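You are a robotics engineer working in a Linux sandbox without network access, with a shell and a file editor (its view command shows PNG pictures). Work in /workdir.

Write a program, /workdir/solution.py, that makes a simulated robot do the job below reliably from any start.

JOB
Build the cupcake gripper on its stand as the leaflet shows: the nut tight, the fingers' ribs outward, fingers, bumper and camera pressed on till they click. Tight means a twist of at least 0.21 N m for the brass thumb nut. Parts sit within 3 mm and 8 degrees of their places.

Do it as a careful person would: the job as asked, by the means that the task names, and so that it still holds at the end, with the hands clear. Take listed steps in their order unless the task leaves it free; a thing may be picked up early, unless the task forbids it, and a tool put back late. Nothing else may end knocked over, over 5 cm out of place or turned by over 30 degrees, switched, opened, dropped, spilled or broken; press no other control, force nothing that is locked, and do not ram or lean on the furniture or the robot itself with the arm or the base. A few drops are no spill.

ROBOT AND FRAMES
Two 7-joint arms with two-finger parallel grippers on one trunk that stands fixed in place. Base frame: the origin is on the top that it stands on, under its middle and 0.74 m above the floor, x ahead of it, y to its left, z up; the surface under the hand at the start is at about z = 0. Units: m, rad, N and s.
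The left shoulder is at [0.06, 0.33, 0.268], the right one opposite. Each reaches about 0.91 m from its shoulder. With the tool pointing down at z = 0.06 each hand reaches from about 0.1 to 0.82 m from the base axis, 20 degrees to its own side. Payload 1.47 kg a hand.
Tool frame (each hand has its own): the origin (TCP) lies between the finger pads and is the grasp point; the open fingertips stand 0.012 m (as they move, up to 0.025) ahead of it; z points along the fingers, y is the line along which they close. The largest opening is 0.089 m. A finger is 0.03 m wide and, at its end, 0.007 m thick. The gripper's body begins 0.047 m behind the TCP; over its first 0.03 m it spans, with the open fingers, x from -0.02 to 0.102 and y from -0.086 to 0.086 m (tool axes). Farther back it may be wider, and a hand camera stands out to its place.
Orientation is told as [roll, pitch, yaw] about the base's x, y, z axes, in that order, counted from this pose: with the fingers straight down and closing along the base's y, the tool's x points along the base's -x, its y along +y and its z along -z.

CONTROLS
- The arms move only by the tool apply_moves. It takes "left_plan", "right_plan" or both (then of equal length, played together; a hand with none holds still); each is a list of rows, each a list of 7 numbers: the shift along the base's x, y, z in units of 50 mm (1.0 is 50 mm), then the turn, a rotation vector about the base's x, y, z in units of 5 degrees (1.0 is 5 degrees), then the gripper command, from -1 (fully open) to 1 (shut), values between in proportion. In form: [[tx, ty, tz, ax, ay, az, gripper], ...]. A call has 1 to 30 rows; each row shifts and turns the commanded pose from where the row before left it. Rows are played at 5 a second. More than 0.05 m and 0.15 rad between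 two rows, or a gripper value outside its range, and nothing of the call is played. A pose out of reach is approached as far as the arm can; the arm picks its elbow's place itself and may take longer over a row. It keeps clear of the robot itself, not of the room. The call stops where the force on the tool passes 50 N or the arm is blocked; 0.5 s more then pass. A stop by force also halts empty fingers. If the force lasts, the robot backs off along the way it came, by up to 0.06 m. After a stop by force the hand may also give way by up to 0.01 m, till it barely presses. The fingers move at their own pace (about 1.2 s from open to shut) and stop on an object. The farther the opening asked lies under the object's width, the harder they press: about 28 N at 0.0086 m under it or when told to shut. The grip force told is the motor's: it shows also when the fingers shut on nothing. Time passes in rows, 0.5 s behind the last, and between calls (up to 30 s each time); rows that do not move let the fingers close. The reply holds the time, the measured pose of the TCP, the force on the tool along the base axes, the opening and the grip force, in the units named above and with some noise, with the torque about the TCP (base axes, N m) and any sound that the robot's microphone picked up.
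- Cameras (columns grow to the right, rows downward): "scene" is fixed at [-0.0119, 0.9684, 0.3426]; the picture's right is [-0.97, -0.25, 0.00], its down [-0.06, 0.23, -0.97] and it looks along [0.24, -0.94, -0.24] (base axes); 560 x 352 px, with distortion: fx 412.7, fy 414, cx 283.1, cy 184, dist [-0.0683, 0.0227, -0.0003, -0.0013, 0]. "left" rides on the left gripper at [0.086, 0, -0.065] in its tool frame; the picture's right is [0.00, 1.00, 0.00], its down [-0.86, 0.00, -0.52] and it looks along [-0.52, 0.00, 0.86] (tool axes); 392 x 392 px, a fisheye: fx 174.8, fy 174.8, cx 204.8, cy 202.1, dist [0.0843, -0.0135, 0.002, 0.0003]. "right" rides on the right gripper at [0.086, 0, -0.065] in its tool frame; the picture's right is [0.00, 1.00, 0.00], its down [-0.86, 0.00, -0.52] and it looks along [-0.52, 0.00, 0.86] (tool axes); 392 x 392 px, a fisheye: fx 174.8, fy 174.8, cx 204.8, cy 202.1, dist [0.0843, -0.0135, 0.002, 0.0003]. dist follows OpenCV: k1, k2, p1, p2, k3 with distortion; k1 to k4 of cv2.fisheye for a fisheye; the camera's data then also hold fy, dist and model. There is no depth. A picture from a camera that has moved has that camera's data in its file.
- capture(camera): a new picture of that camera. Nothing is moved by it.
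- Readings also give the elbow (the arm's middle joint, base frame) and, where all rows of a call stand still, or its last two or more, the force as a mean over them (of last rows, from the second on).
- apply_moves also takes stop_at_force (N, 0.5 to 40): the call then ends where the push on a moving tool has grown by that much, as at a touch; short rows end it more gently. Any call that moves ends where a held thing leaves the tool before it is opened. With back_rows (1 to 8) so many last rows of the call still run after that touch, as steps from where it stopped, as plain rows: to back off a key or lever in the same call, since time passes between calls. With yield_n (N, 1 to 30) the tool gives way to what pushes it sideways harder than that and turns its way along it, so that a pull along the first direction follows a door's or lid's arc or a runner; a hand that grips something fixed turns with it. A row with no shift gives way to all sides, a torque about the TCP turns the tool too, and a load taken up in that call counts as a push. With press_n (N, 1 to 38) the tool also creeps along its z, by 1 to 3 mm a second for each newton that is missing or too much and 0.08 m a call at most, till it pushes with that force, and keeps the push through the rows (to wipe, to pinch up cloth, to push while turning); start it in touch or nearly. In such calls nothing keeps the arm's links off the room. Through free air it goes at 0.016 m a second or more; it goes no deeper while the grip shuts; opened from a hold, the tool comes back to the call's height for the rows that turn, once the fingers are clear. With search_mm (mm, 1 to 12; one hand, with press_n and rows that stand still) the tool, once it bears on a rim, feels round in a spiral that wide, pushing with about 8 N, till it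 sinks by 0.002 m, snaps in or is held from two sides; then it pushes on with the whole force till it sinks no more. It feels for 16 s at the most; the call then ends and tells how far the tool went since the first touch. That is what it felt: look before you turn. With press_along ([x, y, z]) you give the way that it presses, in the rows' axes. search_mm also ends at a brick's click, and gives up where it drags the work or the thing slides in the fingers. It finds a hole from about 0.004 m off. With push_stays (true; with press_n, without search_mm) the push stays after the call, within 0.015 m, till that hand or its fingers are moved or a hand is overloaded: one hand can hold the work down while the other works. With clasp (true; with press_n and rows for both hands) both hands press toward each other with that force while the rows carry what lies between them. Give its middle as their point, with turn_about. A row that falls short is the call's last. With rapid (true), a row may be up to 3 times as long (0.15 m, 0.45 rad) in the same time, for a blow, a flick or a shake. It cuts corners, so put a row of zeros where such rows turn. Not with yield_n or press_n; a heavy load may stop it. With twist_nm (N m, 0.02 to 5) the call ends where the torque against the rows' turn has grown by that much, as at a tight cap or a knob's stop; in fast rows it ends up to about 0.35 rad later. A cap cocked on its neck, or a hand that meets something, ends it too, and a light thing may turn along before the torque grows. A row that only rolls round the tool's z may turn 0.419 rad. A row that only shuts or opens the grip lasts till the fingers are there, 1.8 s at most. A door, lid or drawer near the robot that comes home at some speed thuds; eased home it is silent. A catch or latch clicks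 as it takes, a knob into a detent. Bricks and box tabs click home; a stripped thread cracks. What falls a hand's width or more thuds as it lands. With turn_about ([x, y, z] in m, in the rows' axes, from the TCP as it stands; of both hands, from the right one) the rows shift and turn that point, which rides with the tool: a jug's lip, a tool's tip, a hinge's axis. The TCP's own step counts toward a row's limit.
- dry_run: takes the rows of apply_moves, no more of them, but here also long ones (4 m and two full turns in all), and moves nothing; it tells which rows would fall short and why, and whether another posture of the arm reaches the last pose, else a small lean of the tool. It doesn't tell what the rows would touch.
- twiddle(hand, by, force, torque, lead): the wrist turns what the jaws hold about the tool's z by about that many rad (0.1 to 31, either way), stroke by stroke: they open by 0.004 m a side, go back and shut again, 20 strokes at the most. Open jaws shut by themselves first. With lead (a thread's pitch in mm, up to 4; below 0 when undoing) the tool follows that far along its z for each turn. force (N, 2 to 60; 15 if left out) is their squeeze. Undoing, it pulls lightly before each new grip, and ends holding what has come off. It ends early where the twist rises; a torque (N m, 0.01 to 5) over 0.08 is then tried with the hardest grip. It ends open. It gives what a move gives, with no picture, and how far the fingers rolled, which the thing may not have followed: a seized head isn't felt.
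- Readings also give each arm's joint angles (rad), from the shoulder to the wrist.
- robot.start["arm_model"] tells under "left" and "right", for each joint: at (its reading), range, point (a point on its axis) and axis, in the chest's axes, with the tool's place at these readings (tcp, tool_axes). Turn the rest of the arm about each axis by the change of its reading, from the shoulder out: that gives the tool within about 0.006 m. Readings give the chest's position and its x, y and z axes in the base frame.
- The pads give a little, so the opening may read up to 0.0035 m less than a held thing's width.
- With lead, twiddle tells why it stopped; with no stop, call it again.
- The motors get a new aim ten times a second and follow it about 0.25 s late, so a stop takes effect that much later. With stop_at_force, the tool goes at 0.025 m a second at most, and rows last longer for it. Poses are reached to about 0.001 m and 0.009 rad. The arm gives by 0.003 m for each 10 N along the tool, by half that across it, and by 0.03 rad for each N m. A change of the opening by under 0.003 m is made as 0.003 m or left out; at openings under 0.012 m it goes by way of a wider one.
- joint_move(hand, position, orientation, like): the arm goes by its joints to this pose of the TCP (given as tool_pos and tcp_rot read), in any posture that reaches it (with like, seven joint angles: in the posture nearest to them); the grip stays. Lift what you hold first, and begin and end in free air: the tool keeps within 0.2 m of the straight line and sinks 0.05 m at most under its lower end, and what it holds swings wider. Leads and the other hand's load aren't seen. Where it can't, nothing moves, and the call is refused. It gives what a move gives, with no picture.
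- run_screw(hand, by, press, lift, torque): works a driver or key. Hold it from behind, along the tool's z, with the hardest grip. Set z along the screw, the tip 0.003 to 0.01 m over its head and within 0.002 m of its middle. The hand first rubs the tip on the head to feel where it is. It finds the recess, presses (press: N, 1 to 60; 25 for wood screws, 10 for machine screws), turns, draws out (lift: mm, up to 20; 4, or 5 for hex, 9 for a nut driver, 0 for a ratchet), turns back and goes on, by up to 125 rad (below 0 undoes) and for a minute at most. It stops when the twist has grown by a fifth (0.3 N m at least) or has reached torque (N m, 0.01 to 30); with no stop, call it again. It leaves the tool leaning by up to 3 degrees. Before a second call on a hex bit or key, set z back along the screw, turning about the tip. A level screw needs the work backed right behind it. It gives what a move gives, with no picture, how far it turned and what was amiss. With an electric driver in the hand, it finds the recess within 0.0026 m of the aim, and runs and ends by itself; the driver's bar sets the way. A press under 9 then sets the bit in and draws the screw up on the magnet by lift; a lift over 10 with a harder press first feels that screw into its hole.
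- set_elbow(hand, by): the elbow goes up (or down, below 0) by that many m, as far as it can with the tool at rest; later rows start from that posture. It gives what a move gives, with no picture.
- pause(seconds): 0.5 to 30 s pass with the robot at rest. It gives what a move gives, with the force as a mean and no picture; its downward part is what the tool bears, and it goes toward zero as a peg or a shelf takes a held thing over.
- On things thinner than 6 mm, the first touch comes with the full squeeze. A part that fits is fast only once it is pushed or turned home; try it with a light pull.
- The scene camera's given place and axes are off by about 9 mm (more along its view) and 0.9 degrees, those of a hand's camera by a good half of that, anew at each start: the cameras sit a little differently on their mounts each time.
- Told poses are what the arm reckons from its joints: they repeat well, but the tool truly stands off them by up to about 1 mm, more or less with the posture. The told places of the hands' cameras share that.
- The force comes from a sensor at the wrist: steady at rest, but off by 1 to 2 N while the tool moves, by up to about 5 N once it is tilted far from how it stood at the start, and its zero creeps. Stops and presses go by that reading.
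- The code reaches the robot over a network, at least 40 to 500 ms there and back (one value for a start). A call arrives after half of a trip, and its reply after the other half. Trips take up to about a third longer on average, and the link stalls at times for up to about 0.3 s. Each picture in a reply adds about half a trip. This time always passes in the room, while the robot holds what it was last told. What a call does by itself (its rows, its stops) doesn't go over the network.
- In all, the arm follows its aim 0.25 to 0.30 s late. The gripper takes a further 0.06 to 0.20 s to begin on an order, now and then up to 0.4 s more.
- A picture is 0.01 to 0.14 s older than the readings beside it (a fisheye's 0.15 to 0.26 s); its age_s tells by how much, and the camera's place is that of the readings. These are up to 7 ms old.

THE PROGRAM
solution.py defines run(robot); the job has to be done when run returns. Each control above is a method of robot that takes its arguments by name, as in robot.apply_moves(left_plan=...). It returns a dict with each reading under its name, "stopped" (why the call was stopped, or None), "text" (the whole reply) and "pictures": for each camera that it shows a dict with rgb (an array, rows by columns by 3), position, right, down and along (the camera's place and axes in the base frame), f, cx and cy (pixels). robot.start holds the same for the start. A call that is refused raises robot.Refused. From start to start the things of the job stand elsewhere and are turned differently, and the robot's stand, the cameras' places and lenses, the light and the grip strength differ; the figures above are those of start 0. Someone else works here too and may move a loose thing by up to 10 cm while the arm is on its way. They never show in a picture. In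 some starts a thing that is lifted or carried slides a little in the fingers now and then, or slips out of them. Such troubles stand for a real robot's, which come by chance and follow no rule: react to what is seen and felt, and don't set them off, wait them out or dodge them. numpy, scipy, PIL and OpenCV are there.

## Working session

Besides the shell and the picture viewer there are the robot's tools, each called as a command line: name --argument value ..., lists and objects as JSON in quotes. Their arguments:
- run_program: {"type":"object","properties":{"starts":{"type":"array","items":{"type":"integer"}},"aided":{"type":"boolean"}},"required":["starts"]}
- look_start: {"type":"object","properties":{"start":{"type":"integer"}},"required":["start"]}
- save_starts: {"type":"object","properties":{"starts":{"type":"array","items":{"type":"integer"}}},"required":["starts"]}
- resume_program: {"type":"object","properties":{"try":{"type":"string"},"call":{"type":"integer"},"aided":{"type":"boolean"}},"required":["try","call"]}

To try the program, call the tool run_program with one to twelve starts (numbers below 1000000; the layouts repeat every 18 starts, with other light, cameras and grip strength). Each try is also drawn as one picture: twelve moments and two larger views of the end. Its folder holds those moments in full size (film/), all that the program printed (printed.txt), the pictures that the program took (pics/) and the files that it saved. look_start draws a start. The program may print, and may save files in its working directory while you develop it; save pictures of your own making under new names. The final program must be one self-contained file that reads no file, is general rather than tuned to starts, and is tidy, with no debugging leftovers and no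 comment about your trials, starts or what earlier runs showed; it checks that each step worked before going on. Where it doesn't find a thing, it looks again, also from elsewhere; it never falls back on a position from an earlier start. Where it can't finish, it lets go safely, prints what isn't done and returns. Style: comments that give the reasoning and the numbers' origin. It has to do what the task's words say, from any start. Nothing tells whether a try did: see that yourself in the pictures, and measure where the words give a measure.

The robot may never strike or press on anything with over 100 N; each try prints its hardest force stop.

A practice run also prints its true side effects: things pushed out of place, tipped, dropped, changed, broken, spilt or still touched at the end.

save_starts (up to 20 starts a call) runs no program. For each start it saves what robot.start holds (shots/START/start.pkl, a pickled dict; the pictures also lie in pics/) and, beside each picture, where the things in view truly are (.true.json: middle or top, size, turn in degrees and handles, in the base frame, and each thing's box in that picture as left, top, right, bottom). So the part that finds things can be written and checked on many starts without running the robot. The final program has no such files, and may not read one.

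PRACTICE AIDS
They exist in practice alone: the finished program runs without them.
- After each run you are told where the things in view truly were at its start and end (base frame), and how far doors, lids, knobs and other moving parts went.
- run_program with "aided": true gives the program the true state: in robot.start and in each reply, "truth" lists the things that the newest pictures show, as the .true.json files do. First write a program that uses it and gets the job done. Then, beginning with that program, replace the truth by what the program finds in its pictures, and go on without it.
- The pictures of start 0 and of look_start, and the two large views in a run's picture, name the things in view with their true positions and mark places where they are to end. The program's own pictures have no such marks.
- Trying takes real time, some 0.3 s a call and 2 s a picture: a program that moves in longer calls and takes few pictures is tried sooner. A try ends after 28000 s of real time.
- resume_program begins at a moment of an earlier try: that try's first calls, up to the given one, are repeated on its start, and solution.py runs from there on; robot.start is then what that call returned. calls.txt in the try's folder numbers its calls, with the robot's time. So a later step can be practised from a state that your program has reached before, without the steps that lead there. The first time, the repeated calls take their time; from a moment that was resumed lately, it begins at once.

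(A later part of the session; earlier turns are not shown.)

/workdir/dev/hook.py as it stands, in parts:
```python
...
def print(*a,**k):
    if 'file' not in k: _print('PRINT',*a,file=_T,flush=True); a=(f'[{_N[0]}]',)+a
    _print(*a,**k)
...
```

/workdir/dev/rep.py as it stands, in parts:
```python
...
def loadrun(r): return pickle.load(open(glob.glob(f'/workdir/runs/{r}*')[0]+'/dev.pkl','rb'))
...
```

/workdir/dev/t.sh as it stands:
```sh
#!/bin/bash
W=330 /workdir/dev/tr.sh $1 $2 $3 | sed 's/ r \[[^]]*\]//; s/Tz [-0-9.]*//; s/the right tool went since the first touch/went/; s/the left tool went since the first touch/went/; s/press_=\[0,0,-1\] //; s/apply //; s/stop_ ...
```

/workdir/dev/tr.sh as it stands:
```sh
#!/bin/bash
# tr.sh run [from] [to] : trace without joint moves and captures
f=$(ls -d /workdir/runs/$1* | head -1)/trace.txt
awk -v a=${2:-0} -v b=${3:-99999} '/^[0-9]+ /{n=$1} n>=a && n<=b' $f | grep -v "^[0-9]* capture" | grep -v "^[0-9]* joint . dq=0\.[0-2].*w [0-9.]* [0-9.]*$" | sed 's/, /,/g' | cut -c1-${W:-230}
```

```bash
cd /workdir && cat src/80_job.py
```

```text
# --------------------------------------------------------------------------
# The job
# --------------------------------------------------------------------------

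TOUCH = 5           # N; the wrist's reading wanders by 1 to 2 N while the tool moves
TIGHT = 0.30        # N m; 0.21 is asked, and the wrist's reading has some hundredths of noise
NUT_SEAT = 96 * MM  # the disc's top
PITCH = 1.25        # mm, of the M8 stud


class Job:
    def __init__(self, robot):
        self.robot, self.body, self.scene = robot, Body(robot), Scene()
        self.held = None        # (hand, part, pinch, grip)
        self.failed = []        # (hand, tool pose) that turned out not to work
        self.viewed = []        # (hand, tool pose) of the looks of one search
        # An idle arm waits high up, turned so far to its own side that its shoulder's housing is out of the way.
        self.rest = {hand: np.array([arm.azimuth(arm.shoulder + turn(side * 135 * DEG * EZ) @ EX), *IDLE_POSTURE, 0.0])
                     for (hand, arm), side in zip(self.body.arms.items(), (1, -1))}
        self.parked = {hand: self.body.balls(other, self.rest[other]) for hand, other in zip(HANDS, HANDS[::-1])}
        self.active = None

    # ---- getting about

    def room(self, hand):
        body, other = self.body, HANDS[1 - HANDS.index(hand)]
        load = None
        if self.held and self.held[0] == hand:
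            load = carried(inverse(self.held[3]), self.held[1].kind.skin)
        return Room(body.arms[hand], self.scene.things(), body.width(hand), load, body.balls(other, body.joints(other)))

    def travel(self, hand, posture):
        if abs(self.body.joints(hand) - posture).max() < 0.01:
            return
        room, way = self.room(hand), [self.body.joints(hand)]
        onward = room.route(way[-1], posture)
        if onward is None:
            way = room.way_out(way[-1])
            onward = room.route(way[-1], posture)
        if onward is None:
            raise Retry(f'the {hand} arm has no free way')
        for stop in [*way[1:], *onward[1:]]:
            stopped = self.body.swing(hand, stop)
            if stopped:
                raise Retry(f'the {hand} arm stopped on its way: {stopped}')

    def park(self, hand):
        if abs(self.body.joints(hand) - self.rest[hand])[:6].max() > 0.1:
            self.travel(hand, np.r_[self.rest[hand][:6], np.clip(self.body.joints(hand)[6], -2.5, 2.5)])

    def bring(self, hand, posture):
        """One arm works at a time; the other makes way first."""
        self.park(HANDS[1 - HANDS.index(hand)])
        self.active = hand
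        try:
            self.travel(hand, posture)
        except Retry:
            self.failed.append((hand, self.body.arms[hand].chain(posture)[0][0]))
            raise

    # ---- looking

    def view(self, hand):
        view = self.body.view(hand)
        if self.held:
            view.own.append(Thing(self.held[1].shape, self.body.tool(self.held[0]) @ inverse(self.held[3])))
        return view

    def look(self, hand):
        view = self.view(hand)
        self.scene.update(view)
        return view

    def lookout(self, hand, target, distance, yaw, lean=0.0):
        """A posture in which a hand's camera has a free sight of a target, and its cost; or None."""
        arm = self.body.arms[hand]
        outward = unit((target - arm.shoulder) * (1, 1, 0))
        rot = turn(lean * np.cross(outward, EZ)) @ turn(yaw * EZ) @ FINGERS_DOWN
        # The fingers begin 38 degrees to one side of the tool's axis, the lens ends 30 to the other.
        eye = target + distance * rot @ unit((0.15, 0, -1))
        tool = frame(rot, eye - rot @ CAMERA_AT)
        room = Room(arm, self.scene.things(), OPEN, None, self.parked[hand])
        line = np.linspace(target + 0.06 * unit(eye - target), eye, 25)
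        tall = [t for t in room.things if t is not self.scene.stand and t.shape.radius > 0.12]
        if has_failed(self.failed + self.viewed, hand, tool) or room.hand_gaps(tool[None])[0] < 0.03 \
                or gaps(line[None], 0, tall, table=False)[0] < 0.015:
            return None
        q = arm.postures(tool)[:6]
        q = q[room.body_gaps(q) > 0.02] if len(q) else q
        if not len(q):
            return None
        way = np.linalg.norm((q[0] - self.body.joints(hand)) * (1, 1, 1, 1, 0.5, 0.5, 0.2))
        return q[0], arm.strain(q[0]) + 0.5 * way + (hand != self.active)

    def look_at(self, target, distance):
        """Looks at a place from the handiest side that it hasn't lately been looked at from."""
        for lean in np.array([0, 25, -25, 45]) * DEG:
            options = [(*found, hand) for hand in HANDS for yaw in np.arange(0, 360, 45) * DEG
                       for found in [self.lookout(hand, target, distance, yaw, lean)] if found]
            for posture, _, hand in sorted(options, key=lambda option: option[1])[:3]:
                try:
                    self.bring(hand, posture)
                except Retry:
                    continue
                self.body.set_jaws(hand, max(self.body.asked[hand], 0.06))
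                self.viewed.append((hand, self.body.tool(hand)))
                return self.look(hand)
        return None

    def find_stand(self):
        """Finds the stand and the leaflet, and calibrates both hand cameras on the stand's plate."""
        body, scene = self.body, self.scene
        views = [body.view(hand, self.robot.start['pictures'][hand]) for hand in HANDS]
        for centre in self.plate_places(views):
            scene.stand = Thing(Shape(rod(110, (0, 125), 'metal')), flat(*centre[:2], 0))
            scene.leaflet = find_leaflet(views, scene.stand)
            results = []
            for hand in HANDS:
                results.append(self.calibrate_hand(hand, centre, views))
                if results[-1] is None:
                    break
            else:
                break
        else:
            raise GiveUp('the stand was not found')
        places = [plate[:3, 3] for _, plate, _ in results]
        for hand, (correction, _, _), place in zip(HANDS, results, places):
            body.correction[hand], body.bias[hand] = correction, place - np.mean(places, axis=0)
        views = [body.corrected(view) for view in views]
        scene.stand = Thing(STAND, shifted(bracket_side(*results[0][1:]), -body.bias[HANDS[0]]))
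        scene.leaflet = find_leaflet(views, scene.stand) or scene.leaflet
        scene.board = find_board(views, scene.things())
        for view in sorted(views, key=lambda v: v.eye[2]):
            scene.update(view)

    def plate_places(self, views):
        """Likely places of the plate, the best first; when they run out, the table is viewed anew from high up."""
        tried = []
        for target in (None, (0.35, 0), (0.35, 0.3), (0.35, -0.3), (0.6, 0)):
            if target is not None:
                self.scene.stand = None
                options = [(found[0], hand) for hand in HANDS for yaw in np.arange(0, 360, 90) * DEG
                           for found in [self.lookout(hand, np.array([*target, 0]), 0.48, yaw)] if found]
                for posture, hand in options[:1]:
                    self.bring(hand, posture)
                    views.append(self.view(hand))
            for _, place in sorted((g for view in views for g in plate_guesses(view)), key=lambda g: -g[0]):
                if all(np.linalg.norm(place - other) > 0.06 for other in tried):
                    tried.append(place)
                    yield place

    def calibrate_hand(self, hand, centre, views):
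        """Views the plate from all round till the camera's error is known."""
        own = []
        for offset, distance in ((0, 0.24), (30, 0.27), (15, 0.31)):
            # The plate lies to the picture's left and right in turn: in views that only
            # circle it, a roll of the camera looks just like a turn of the plate.
            aims = [(centre + (-1) ** n * 0.055 * turn(yaw * EZ) @ EY, yaw)
                    for n, yaw in enumerate(np.arange(offset, 360, 60) * DEG)]
            found = [self.lookout(hand, aim, distance, yaw) or self.lookout(hand, aim, distance, yaw, 20 * DEG)
                     for aim, yaw in aims]
            postures = sorted((f[0] for f in found if f), key=lambda q: q[6])
            for posture in postures[::1 if self.body.joints(hand)[6] < 0 else -1]:
                try:
                    self.bring(hand, posture)
                except Retry:
                    continue
                own.append(self.view(hand))
                views.append(own[-1])
                self.scene.leaflet = self.scene.leaflet or find_leaflet(views, self.scene.stand)
            result = calibrate(own, centre)
            if result or not any(hole_grid(hole_spots(view, centre)) for view in own):
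                return result
        return None

    def search(self, enough, near, distances=(0.4, 0.28)):
        """Looks over the parts of the table that haven't been seen, near a place first, till
        `enough` holds; then once more over all of it from lower down."""
        scene = self.scene
        from_shoulder = np.min([np.linalg.norm((CELLS - arm.shoulder)[..., :2], axis=-1) for arm in self.body.arms.values()], axis=0)
        worth = np.exp(-np.linalg.norm((CELLS - near)[..., :2], axis=-1) / 0.3) * (from_shoulder < 0.9) * scene.in_range(CELLS)
        for distance in distances:
            for _ in range(25):
                if enough():
                    return True
                # Parts lie on the table, so only cells within 0.2 m of some that are known to be of it count.
                wanted = ~scene.seen & (scene.clearance() > 0.015) & ndimage.binary_dilation(scene.bare, iterations=10)
                if not (wanted * worth).any():
                    break
                target = CELLS[np.unravel_index((wanted * blurred(wanted * worth, 4)).argmax(), wanted.shape)]
                self.look_at(target, distance)
                scene.seen |= np.linalg.norm(CELLS - target, axis=-1) < 0.07
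            scene.seen[:] = False
        return enough()

    # ---- taking and leaving

    def seats(self, step):
        """The frames in which the step's part may end."""
        name, stand = step.kind.name, self.scene.stand.pose
        hub = next((p.pose for p in self.scene.of_kind(KINDS['hub'], fitted=True)), stand @ flat(0, 0, 45 * DEG))
        quarters = [flat(*hub[:2, 3], yaw_of(hub) + k * 90 * DEG, step.seat) for k in range(4)]
        if name == 'hub':
            return quarters
        if name in ('mount', 'finger'):     # their x axes point outward: tongues in, ribs out
            taken = [p.pose[:3, 3] for p in self.scene.of_kind(step.kind, fitted=True)]
            slots = [q @ flat(SLOT_RADIUS, 0, 0) for q in quarters]
            return [s for s in slots if all(np.linalg.norm(s[:3, 3] - t) > 0.02 for t in taken)]
        return [stand @ flat(PEG_RADIUS * (name == 'camera'), 0, k * 30 * DEG, step.seat) for k in range(12)]

    def planner(self, part):
        return Planner(self.body.arms, self.parked, self.scene.things(part), self.scene.stand,
                       self.scene.free_spots(part), self.failed)

    def choose(self, step):
        """The next part of a step, seen from close by, and its next move."""
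        scene, passed_over = self.scene, []
        self.viewed.clear()

        def candidates():
            return [p for p in scene.of_kind(step.kind, fitted=False) if p not in passed_over]
        while candidates() or (not passed_over and self.search(candidates, scene.stand.middle)):
            part = min(candidates(), key=lambda p: np.linalg.norm(p.middle - scene.stand.pose[:3, 3]) - p.handled)
            for _ in range(3):      # where no move is found, something may have been seen wrongly
                for distance in (0.2, 0.24):
                    if part in scene.parts and part.seen_from > CLOSE:
                        self.look_at(part.middle, distance)
                move = part in scene.parts and self.planner(part).next_move(part, step, self.seats(step))
                if move:
                    return part, move
                part.seen_from = 1
                scene.forget_doubtful(part)
            if part in scene.parts:
                passed_over.append(part)
        if passed_over and self.failed:
            self.failed.clear()
            raise Retry(f'no untried grip is left for the {step.kind.name}')
        raise GiveUp(f'no {step.kind.name} was found' + (' that a hand can take' if passed_over else ''))

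    def take(self, part, move):
        body, visit, hand = self.body, move.take, move.take.hand
        planned = part.pose
        self.bring(hand, visit.first)
        body.set_jaws(hand, visit.opening)
        part.seen_from = max(part.seen_from, CLOSE)     # the look just before the grip always counts
        self.look(hand)
        if part not in self.scene.parts or part.apart(planned) > 4 * MM:
            raise Retry(f'the {part.kind.name} is not where it was')
        way_in, way_out = ([part.pose @ inverse(planned) @ pose for pose in way] for way in (visit.way_in, visit.way_out))
        if self.room(hand).hand_gaps(through(way_in, 5 * MM)).min() < 0.3 * MM:
            raise Retry(f'there is less room at the {part.kind.name} than it seemed')
        try:
            self.approach(hand, way_in)
            # The jaws centre the part between them; along the pads it stays where it is.
            offset = (inverse(part.pose @ move.grip) @ body.tool(hand))[:3, 3] * (1, 0, 1)
            body.set_jaws(hand, move.pinch.shut)
            if not self.holds(hand, move.pinch):
                self.failed.append((hand, visit.tool))
                raise Retry(f'the jaws shut to {body.width(hand) / MM:.1f} mm on the {part.kind.name}')
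        except Retry:
            part.seen_from, part.handled, part.sights = 1, True, []
            if body.width(hand) < 4 * MM:       # nothing is there: it has to be found anew
                self.scene.parts.remove(part)
            body.set_jaws(hand, visit.opening)
            body.move(hand, *way_in[-2::-1])
            self.look(hand)
            raise
        self.scene.parts.remove(part)
        part.handled, part.sights = True, []
        self.held = hand, part, move.pinch, move.grip @ frame(pos=offset)
        for pose in way_out[1:]:
            body.move(hand, pose)
            self.check_held()

    def approach(self, hand, way):
        """Goes along a way, ready to stop at a touch; the last 12 mm from a settled pose, and slowly."""
        body, end = self.body, way[-1]
        short = shifted(end, 0.012 * unit(way[-2][:3, 3] - end[:3, 3]))
        stopped = any(body.move(hand, pose, stop_at_force=TOUCH) for pose in way[1:-1]) \
            or body.settle(hand, short, stop_at_force=TOUCH) or body.settle(hand, end, step=3 * MM, stop_at_force=TOUCH)
        if body.off(hand, end) > 2.5 * MM:
            self.failed.append((hand, end))
            raise Retry('the hand touched something on its way in' if stopped else 'the arm fell short')

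    def holds(self, hand, pinch):
        """The pads give, so the opening reads up to 5 mm less than the part's width."""
        return not self.is_empty(hand) and pinch.reads - 6 * MM < self.body.width(hand) < pinch.width + 3 * MM

    def is_empty(self, hand):
        """The gentlest grip, along a finger, reads 6 N; jaws that shut on nothing show force too."""
        return self.body.width(hand) < 4 * MM or self.body.squeeze(hand) < 3

    def check_held(self):
        hand, part, pinch, _ = self.held
        if not self.holds(hand, pinch):
            raise Retry(f'the {part.kind.name} is no longer held as it was')

    def check_slide(self):
        """A carried part may slide along the pads. The hand's camera tells that to about 2 mm,
        but for a part as black as the jaws. So that a misleading picture can't go on
        for ever, each alarm has to be clearer than the last."""
        hand, part, pinch, grip = self.held
        tool = self.body.tool(hand)
        pose = tool @ inverse(grip)
        sight = Sight(self.body.view(hand), Thing(part.shape, pose).middle, part.shape.radius + 0.025,
                      part.kind.paints, self.scene.things(), level=1)
        if 'black' in part.kind.paints or sight.agreement(part.shape, pose)[1] < 0.15:
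            return
        seen = refine([sight], part.shape, pose, np.r_[tool[:3, 0], 0, 0, 0][None])[0]
        slide = np.linalg.norm(seen[:3, 3] - pose[:3, 3])
        if slide > (4.5 + 2 * part.slides) * MM and sight.agreement(part.shape, seen)[0] > 0.7:
            part.slides += 1
            self.held = hand, part, pinch, inverse(seen) @ tool
            raise Retry(f'the {part.kind.name} has slid by {slide / MM:.0f} mm in the jaws')

    def let_go(self, visit, pose):
        """Opens the jaws on a part that now has that pose, and backs off."""
        hand, part, _, _ = self.held
        self.body.set_jaws(hand, visit.opening)
        self.held, part.pose = None, pose
        self.scene.parts.append(part)
        self.body.move(hand, shifted(self.body.tool(hand), visit.way_out[-1][:3, 3] - visit.tool[:3, 3]))

    def set_down(self, visit, goal):
        """Puts the held part on the table, if a look shows the place still free."""
        body, (hand, part, _, grip) = self.body, self.held
        tool = goal @ grip
        self.bring(hand, visit.first)
        self.look(hand)
        room = self.room(hand)
        if self.is_empty(hand):
            raise Retry(f'the {part.kind.name} has slipped out')
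        if gaps(carried(through(visit.way_in), room.points), room.radii, room.things, table=False).min() < 0:
            raise Retry(f'the place for the {part.kind.name} is taken')
        if not body.move(hand, shifted(tool, 8 * MM * EZ), stop_at_force=TOUCH):
            body.move(hand, shifted(tool, -3 * MM * EZ), step=1.5 * MM, stop_at_force=3)
        self.let_go(visit, shifted(goal, (body.tool(hand) - tool)[:3, 3] * (1, 1, 0)))
        part.seen_from = 0.2
        self.look(hand)

    # ---- fitting

    def put_on(self, step, move):
        """Brings the held part into its place, and sees that it stays there."""
        body, (hand, part, _, grip) = self.body, self.held
        tool = move.goal @ grip
        self.bring(hand, move.leave.first)
        try:
            self.check_held()
            body.settle(hand, shifted(tool, (step.rim - step.depth + 8 * MM) * EZ), stop_at_force=TOUCH)
            self.check_slide()
            self.push_home(step, tool)
        except Retry:
            body.move(hand, shifted(body.tool(hand), (move.leave.way_in[0] - body.tool(hand))[2, 3] * EZ))
            raise
        if part.kind.name == 'mount':
            self.centre_hub(hand)
        part.fitted = True
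        self.let_go(move.leave, shifted(move.goal, (step.seat - step.depth) * EZ))
        self.inspect(hand, part)

    def push_home(self, step, tool):
        """Lowers the held part till it bears. A light push gets it past a chamfer; if that won't
        do, the hand feels round for the hole. A part that clicks is then pushed ever harder."""
        body, hand = self.body, self.held[0]
        feels = [dict(press_n=8), dict(press_n=step.press, search_mm=3), dict(press_n=step.press, search_mm=5)]
        pushes = [dict(press_n=step.press + more) for more in (0, 5, 10)] if step.clicks else []
        body.clicked = False
        body.move(hand, shifted(tool, -MM * EZ), step=2.5 * MM, stop_at_force=4)
        while True:
            if step.clicks and body.clicked:
                return
            down = self.is_down(tool)
            if down and not step.clicks:
                return
            left = pushes if down else feels or pushes
            if not left:
                break
            body.play(hand, np.zeros((6, 6)), press_along=[0, 0, -1], **left.pop(0))
        # No click was heard; if it holds against a light pull, it is home all the same.
        if not (down and body.move(hand, shifted(body.tool(hand), 4 * MM * EZ), step=MM, stop_at_force=TOUCH)):
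            raise Retry(f'the {step.kind.name} did not go home')

    def is_down(self, tool):
        """Whether the held part is within 5 mm of its depth; every rim is 8 mm or more above that."""
        self.check_held()
        off = (self.body.tool(self.held[0]) - tool)[:3, 3]
        if np.linalg.norm(off[:2]) > 8 * MM or off[2] < -6 * MM:
            raise Retry(f'the {self.held[1].kind.name} slid off its place')
        return off[2] < 5 * MM

    def centre_hub(self, hand):
        """Feeling for a slot may drag the hub to the end of its play, which is 2.5 mm at the
        mounts. The hand leads it back to the middle by the mount that it still holds."""
        axis, tool = self.scene.stand.pose, self.body.tool(hand)
        x, y, _ = (inverse(axis) @ tool)[:3, 3]
        play, askew = wrap(np.array([np.arctan2(y, x), yaw_of(inverse(axis) @ tool)]) - 45 * DEG, 90 * DEG)
        if abs(play) > 1.2 * DEG:
            place = (axis @ flat(0, 0, -play) @ inverse(axis) @ tool)[:3, 3]
            self.body.move(hand, frame(turn(-askew * EZ) @ tool[:3, :3], place), step=MM, stop_at_force=TOUCH)

    def inspect(self, hand, part):
        """Checks by eye that a fitted part is in its place; if in doubt, from two more sides."""
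        view = self.look(hand)
        for _ in range(3):
            if view is None or self.scene.shows_fitted(part, view):
                return
            view = self.look_at(part.middle, 0.2)
        self.scene.parts.remove(part)
        self.find_lost(part.middle)
        raise Retry(f'the {part.kind.name} did not stay in its place')

    def tighten(self):
        """Runs the nut down with the hand that put it on, and then tries its twist."""
        body, hand = self.body, self.active
        nut = self.scene.of_kind(KINDS['nut'], fitted=True)[0]
        top = nut.pose[2, 3]
        for _ in range(3):
            # The fingertips end 4 mm above the nut's underside, clear of the disc.
            grip = frame(turn(yaw_of(frame(body.tool(hand)[:3, :3] @ FINGERS_DOWN)) * EZ) @ FINGERS_DOWN,
                         nut.pose[:3, 3] + (4 * MM + tip_ahead(0.029)) * EZ)
            body.set_jaws(hand, 0.044)
            self.approach(hand, [shifted(grip, 0.05 * EZ), grip])
            for _ in range(4):      # it takes about 37 rad
                if body.call('twiddle', hand=hand, by=12, force=15, torque=TIGHT, lead=PITCH):
                    break
            nut.pose[2, 3] = max(NUT_SEAT, nut.pose[2, 3] + body.tool(hand)[2, 3] - grip[2, 3])
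            body.set_jaws(hand, 0)
            resists = body.play(hand, [np.r_[0, 0, 0, -1.5 * DEG * EZ]] * 10, twist_nm=TIGHT - 0.04)
            body.set_jaws(hand, 0.044)
            body.move(hand, shifted(body.tool(hand), 0.07 * EZ))
            if resists and nut.pose[2, 3] < (top + NUT_SEAT) / 2:
                return self.inspect(hand, nut)
        raise GiveUp('the nut did not get tight')

    # ---- mishaps

    def find_lost(self, place):
        """Looks for a part that fell, till it is found: it would be in the way otherwise."""
        self.scene.seen[:] = False
        self.viewed.clear()
        self.look_at(place * (1, 1, 0), 0.3)
        self.search(lambda: not self.scene.missing(), place)

    def recover(self):
        """After a mishap: puts down what is still held, or finds what has slipped out."""
        if not self.held:
            return
        body, (hand, part, pinch, grip) = self.body, self.held
        rest = part.kind.rest_of(body.tool(hand) @ inverse(grip))
        places = self.planner(part).places(hand, part.kind, pinch, grip, rest, body.joints(hand))
        for _ in range(12):
            if self.is_empty(hand):
                place, self.held = body.tool(hand)[:3, 3], None
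                body.move(hand, shifted(body.tool(hand), 0.06 * EZ), stop_at_force=TOUCH)
                body.set_jaws(hand, 0.06)
                return self.find_lost(place)
            try:
                return self.set_down(*next(places))
            except Retry:
                continue
            except StopIteration:
                break
        raise GiveUp(f'there is no place to put the {part.kind.name} down')

    def fit(self, step):
        """Gets one part of a step into its place."""
        troubles = 0
        for _ in range(20):
            move = None
            try:
                part, move = self.choose(step)
                self.take(part, move)
                if move.final:
                    return self.put_on(step, move)
                self.set_down(move.leave, move.goal)
            except Retry as trouble:
                print(f'Trying again: {trouble}.')
                troubles += 1
                if move and troubles > 2:       # by now the grip itself may be what brings it about
                    self.failed.append((move.take.hand, move.take.tool))
                self.recover()
        raise GiveUp(f'the {step.kind.name} would not go into its place')

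    def build(self):
        if not self.scene.stand:
            self.find_stand()
            self.search(lambda: not self.scene.missing(), self.scene.stand.middle, [0.4])
        for step in STEPS:
            while not self.scene.all_fitted(step.kind):
                self.fit(step)
                if step.kind.name == 'nut':
                    self.tighten()

    def clear_hands(self):
        """Lowers whatever is still held till it bears, lets go, and takes both arms away."""
        body = self.body
        if self.held:
            hand, self.held = self.held[0], None
            start = body.tool(hand)
            body.move(hand, shifted(start, -start[2, 3] * EZ), stop_at_force=3)
            body.set_jaws(hand, min(OPEN, body.width(hand) + 0.02))
            body.move(hand, start)
        for hand in HANDS:
            try:
                self.park(hand)
            except Retry as trouble:
                print(f'The hand stays where it is: {trouble}.')


def run(robot):
    job = Job(robot)
    try:
        job.build()
        print('The gripper is built.')
    except (GiveUp, Retry, robot.Refused) as trouble:
        print(f'Not finished: {trouble}.')
    job.clear_hands()
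```

```bash
cd /workdir && dev/t.sh 024_start48 0 100 | grep -v "^[0-9]* [lr] " | cut -c1-200 | head -60; ls 024_start48 | head; cat dev/rep.py
```

```text
    + new hub@[495.4,157.5,7.5] y102 r0 d0.32  truth[-0.4,0.5,0.5] yaw102.0 tilt0
    + new mount@[282.2,31.3,19.0] y-126 r0 d0.24  truth[-0.2,-0.3,0.0] yaw-127.0 tilt0
    + new bumper@[216.4,107.5,8.5] y0 r0 d0.24  truth[-0.4,-0.5,0.5] yaw-168.0 tilt0
    + new finger@[329.5,-25.9,11.2] y-160 r2 d0.27  truth[0.5,-1.1,-0.2] yaw-158.0 tilt92
    + new finger@[208.4,-72.4,11.2] y28 r2 d0.30  truth[0.6,-1.6,-0.2] yaw28.0 tilt92
    + new finger@[16.3,-130.0,11.2] y-114 r2 d0.42  truth[0.7,-1.0,-0.2] yaw-112.0 tilt92
    + new camera@[199.0,-229.2,12.0] y79 r1 d0.39  truth[1.0,-0.8,-0.0] yaw80.0 tilt90
    + new disc@[297.7,174.6,4.5] y0 r0 d0.27  truth[-0.7,0.4,0.5] yaw33.0 tilt0
    + new nut@[232.7,246.7,8.0] y0 r0 d0.33  truth[-0.7,-0.7,-0.0] yaw-56.0 tilt0
    + new mount@[374.0,330.0,19.0] y-96 r0 d0.31  truth[0.0,-2.0,0.0] yaw-97.0 tilt0
    + new nut@[80.0,535.3,8.0] y0 r0 d0.48  truth[152.0,-289.3,-0.0] yaw-56.0 tilt0
    + new finger@[24.5,190.2,11.2] y106 r2 d0.41  truth[-2.5,-2.2,-0.2] yaw106.0 tilt92
    + new mount@[485.5,480.6,19.0] y-143 r0 d0.46  truth[4.5,7.4,0.0] yaw-155.0 tilt0
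    + new camera@[693.7,245.8,12.0] y-173 r1 d0.44  truth[-493.7,-475.8,-0.0] yaw80.0 tilt90
    - lost disc@[298.4,174.6,4.5] y0 r0 d0.24
    + new disc@[297.8,172.8,4.5] y0 r0 d0.29  truth[-0.8,2.2,0.5] yaw33.0 tilt0
    - lost nut@[232.1,247.6,8.0] y0 r0 d0.27
    + new mount@[231.9,233.7,19.0] y-90 r0 d0.52  truth[142.1,94.3,-0.0] yaw-97.0 tilt0
STAND [361.   92.5] -180.0 bias [0.  0.1 0. ] corr [[7.4,9.2,-1.0],[3.8,-1.8,2.3]] leaflet [ 0.484 -0.031] board [0.463 0.323]
STATE 46 hub
CHOSE hub@[496.2,157.0,7.5] y102 r0 d0.26 left pinch1 lean0 open89 cost0.2/0.3 final=True goal[361.0,92.5,66.0] cpu10
    ~ hub@[496.1,157.7,7.5] y103 r0 d0.16 by 1.6  truth[-1.1,0.3,0.5] yaw102.0 tilt0
    HELD hub@[360.8,92.0,137.6] y135 r0 d0.00 tilt0  truth[-0.8,-1.0,-0.6] yaw135.0 tilt0
    + new nut@[96.2,474.7,8.0] y0 r0 d0.54  truth[135.8,-228.7,-0.0] yaw-56.0 tilt0
INSPECT True hub@[361.0,92.5,73.5] y136 r0 d0.16 [0.91 0.95]  truth[-0.0,-0.5,0.5] yaw135.0 tilt0 hub hub@[361.0,92.5,73.5] y136 r0 d0.16  truth[-0.0,-0.5,0.5] yaw135.0 t
STATE 71 mount
CHOSE mount@[282.4,30.9,19.0] y-126 r0 d0.23 left pinch0 lean0 open44 cost0.5/0.4 final=True goal[393.2,61.1,68.0] cpu12
    - lost mount@[231.9,233.7,19.0] y-90 r0 d0.52
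    - lost nut@[96.2,474.7,8.0] y0 r0 d0.54
    ~ mount@[282.4,31.7,19.0] y-127 r0 d0.18 by 1.0  truth[-0.4,-0.7,0.0] yaw-127.0 tilt0
    ~ finger@[330.1,-26.0,11.2] y-159 r2 d0.19 by 0.6  truth[-0.1,-1.0,-0.2] yaw-158.0 tilt92
    ~ finger@[210.0,-72.2,11.2] y28 r2 d0.17 by 2.1  truth[-1.0,-1.8,-0.2] yaw28.0 tilt92
    HELD mount@[391.5,62.7,108.0] y-44 r0 d0.00 tilt0  truth[-0.5,-0.7,-0.0] yaw-44.0 tilt1
    + new nut@[234.0,244.6,8.0] y0 r0 d0.39  truth[-2.0,1.4,-0.0] yaw-56.0 tilt0
INSPECT True mount@[391.7,63.4,87.0] y-44 r0 d0.18 [0.91 1.  ]  truth[-0.7,-0.4,0.0] yaw-44.0 tilt0 hub hub@[361.0,92.5,73.5] y136 r0 d0.16  truth[-0.0,-0.5,0.5] yaw136.0
STATE 92 mount
CHOSE mount@[373.8,329.0,19.0] y-97 r0 d0.20 left pinch0 lean0 open36 cost1.4/0.6 final=True goal[330.0,59.9,68.0] cpu15
    ~ mount@[374.1,328.7,19.0] y-96 r0 d0.17 by 0.7  truth[-0.1,-0.7,0.0] yaw-97.0 tilt0
exec(open('/workdir/dev/load.py').read())
import time
_h=open('/workdir/dev/hook.py').read(); exec(_h[_h.index('def _restore'):_h.index('def _after')]); exec(_h[_h.index('def _ps'):_h.index('def _saw')])
def loadrun(r): return pickle.load(open(glob.glob(f'/workdir/runs/{r}*')[0]+'/dev.pkl','rb'))
class Fake:
    class Refused(Exception): pass
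    def __init__(s,st): s.start={**st['reading'],**st['start']}
def job_at(st):
    j=Job(Fake(st)); _restore(j,st); return j
def entry(D,n): return min(D['log'],key=lambda e:abs(e['n']-n))
def replay(e):
    j=job_at(e['state']); j.robot.capture=lambda camera:{'pictures':{camera:e['pic']}}
    return j,j.view(e['hand'])
def panel(s,things,N=300,gain=1.0):
    z=max(1,round(N/s.patch.size)); a=cv2.resize(overlay(s.patch,things,zoom=z+1,gain=gain),(N,N),interpolation=cv2.INTER_AREA)
    e=np.zeros((s.patch.size,)*2+(3,)); e[...,1]=s.evidence[...,0]; e[...,2]=s.evidence[...,-1] if len(s.paints)>1 else 0; e[...,0]=0.6*(1-s.weight[...,0])
    return [a,cv2.resize((e*255).astype('u1'),(N,N),interpolation=cv2.INTER_NEAREST)]
def lab(im,t):
    im=np.ascontiguousarray(im); cv2.putText(im,t,(3,14),0,0.45,(255,255,255),1); return im
def truth_parts(e,name=None):
    return [Part(*truepose(t),0) for t in e['truth'] or [] if any(n in t['name'] for n in KINDS) and 'leaf' not in t['name'] and (name is None or truepose(t)[0].name==name)]ls: cannot access '024_start48': No such file or directory
```

look_start --start 48

```text
time_s: 0.0
left_tool_pos: [0.374, 0.2735, 0.3058]
left_tcp_rot: [0.0, 0.002, 0.002]
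left_contact_force: [0.0, 0.0, 0.0]
left_ft_torque: [0.0, 0.0, 0.0]
left_width: 0.0887
left_grasp_force: 0.1
left_joint angles: [1.056, -0.726, -0.632, 2.299, -0.403, 1.473, -2.543]
left_elbow: [0.007, 0.4869, 0.5149]
right_tool_pos: [0.3173, -0.0427, 0.3796]
right_tcp_rot: [0.0, 0.0, 0.0]
right_contact_force: [0.0, 0.0, 0.0]
right_ft_torque: [0.0, 0.0, 0.0]
right_width: 0.0887
right_grasp_force: 0.0
right_joint angles: [0.752, -0.298, 0.073, 1.911, 0.021, 1.529, -2.323]
right_elbow: [0.0311, -0.3521, 0.5628]
chest position: [0.0, -0.0001, 0.268]
chest axes: [[1.0, 0.0, 0.0], [0.0, 1.0, 0.0], [0.0, 0.0, 1.0]]
pictures: runs/025_start48/pics/000_scene.png, runs/025_start48/pics/000_right.png, runs/025_start48/pics/000_left.png
```

View /workdir/runs/025_start48/pics/000_scene.png

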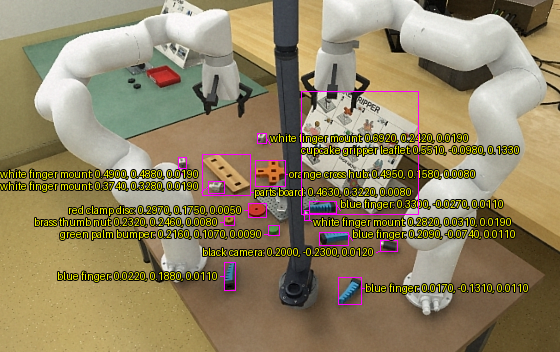

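```bash
cd /workdir && export OMP_NUM_THREADS=1 && cat > tmp/q.py <<'E'
exec(open('dev/rep.py').read())
D=loadrun('024_start48')
seen={}
for e in D['log']:
    for t in e['truth'] or []:
        k=t['name']
        c=tuple(np.round(np.array(t.get('centre',t.get('middle',[0,0,0])))*1000).astype(int))
        seen.setdefault((k,c[0]//20,c[1]//20),[]).append((e['n'],c))
for k,v in sorted(seen.items()):
    if 'mount' in k[0] or 'finger' in k[0]: print(k[0],v[0][1],len(v),[n for n,_ in v][:25])
print(D['log'][0]['truth'][0])
E
python3 tmp/q.py
```

```text
blue finger (np.int64(17), np.int64(-131), np.int64(11)) 338 [0, 0, 6, 9, 12, 15, 18, 22, 31, 34, 37, 40, 43, 46, 55, 67, 71, 75, 88, 92, 96, 99, 109, 113, 118]
blue finger (np.int64(22), np.int64(188), np.int64(11)) 338 [0, 0, 6, 9, 12, 15, 18, 22, 31, 34, 37, 40, 43, 46, 55, 67, 71, 75, 88, 92, 96, 99, 109, 113, 118]
blue finger (np.int64(209), np.int64(-74), np.int64(11)) 338 [0, 0, 6, 9, 12, 15, 18, 22, 31, 34, 37, 40, 43, 46, 55, 67, 71, 75, 88, 92, 96, 99, 109, 113, 118]
blue finger (np.int64(330), np.int64(-27), np.int64(11)) 338 [0, 0, 6, 9, 12, 15, 18, 22, 31, 34, 37, 40, 43, 46, 55, 67, 71, 75, 88, 92, 96, 99, 109, 113, 118]
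white finger mount (np.int64(282), np.int64(31), np.int64(19)) 18 [0, 0, 6, 9, 12, 15, 18, 22, 31, 34, 37, 40, 43, 46, 55, 67, 71, 75]
white finger mount (np.int64(331), np.int64(61), np.int64(108)) 316 [109, 113, 118, 121, 132, 134, 137, 143, 147, 159, 170, 173, 176, 180, 187, 190, 196, 199, 202, 216, 220, 227, 231, 237, 239]
white finger mount (np.int64(331), np.int64(121), np.int64(108)) 297 [216, 220, 227, 231, 237, 239, 246, 249, 255, 258, 264, 274, 278, 281, 288, 291, 301, 309, 316, 320, 325, 328, 332, 338, 347]
white finger mount (np.int64(374), np.int64(328), np.int64(19)) 22 [0, 0, 6, 9, 12, 15, 18, 22, 31, 34, 37, 40, 43, 46, 55, 67, 71, 75, 88, 92, 96, 99]
white finger mount (np.int64(391), np.int64(62), np.int64(108)) 320 [88, 92, 96, 99, 109, 113, 118, 121, 132, 134, 137, 143, 147, 159, 170, 173, 176, 180, 187, 190, 196, 199, 202, 216, 220]
white finger mount (np.int64(490), np.int64(488), np.int64(19)) 41 [0, 0, 6, 9, 12, 15, 18, 22, 31, 34, 37, 40, 43, 46, 55, 67, 71, 75, 88, 92, 96, 99, 109, 113, 118]
white finger mount (np.int64(692), np.int64(242), np.int64(19)) 338 [0, 0, 6, 9, 12, 15, 18, 22, 31, 34, 37, 40, 43, 46, 55, 67, 71, 75, 88, 92, 96, 99, 109, 113, 118]
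{'name': 'orange cross hub', 'centre': [0.495, 0.158, 0.008], 'size': [0.126, 0.126, 0.015], 'yaw': 102.0, 'tilt': 0, 'foot_top_z': [0.0, 0.015]}
```

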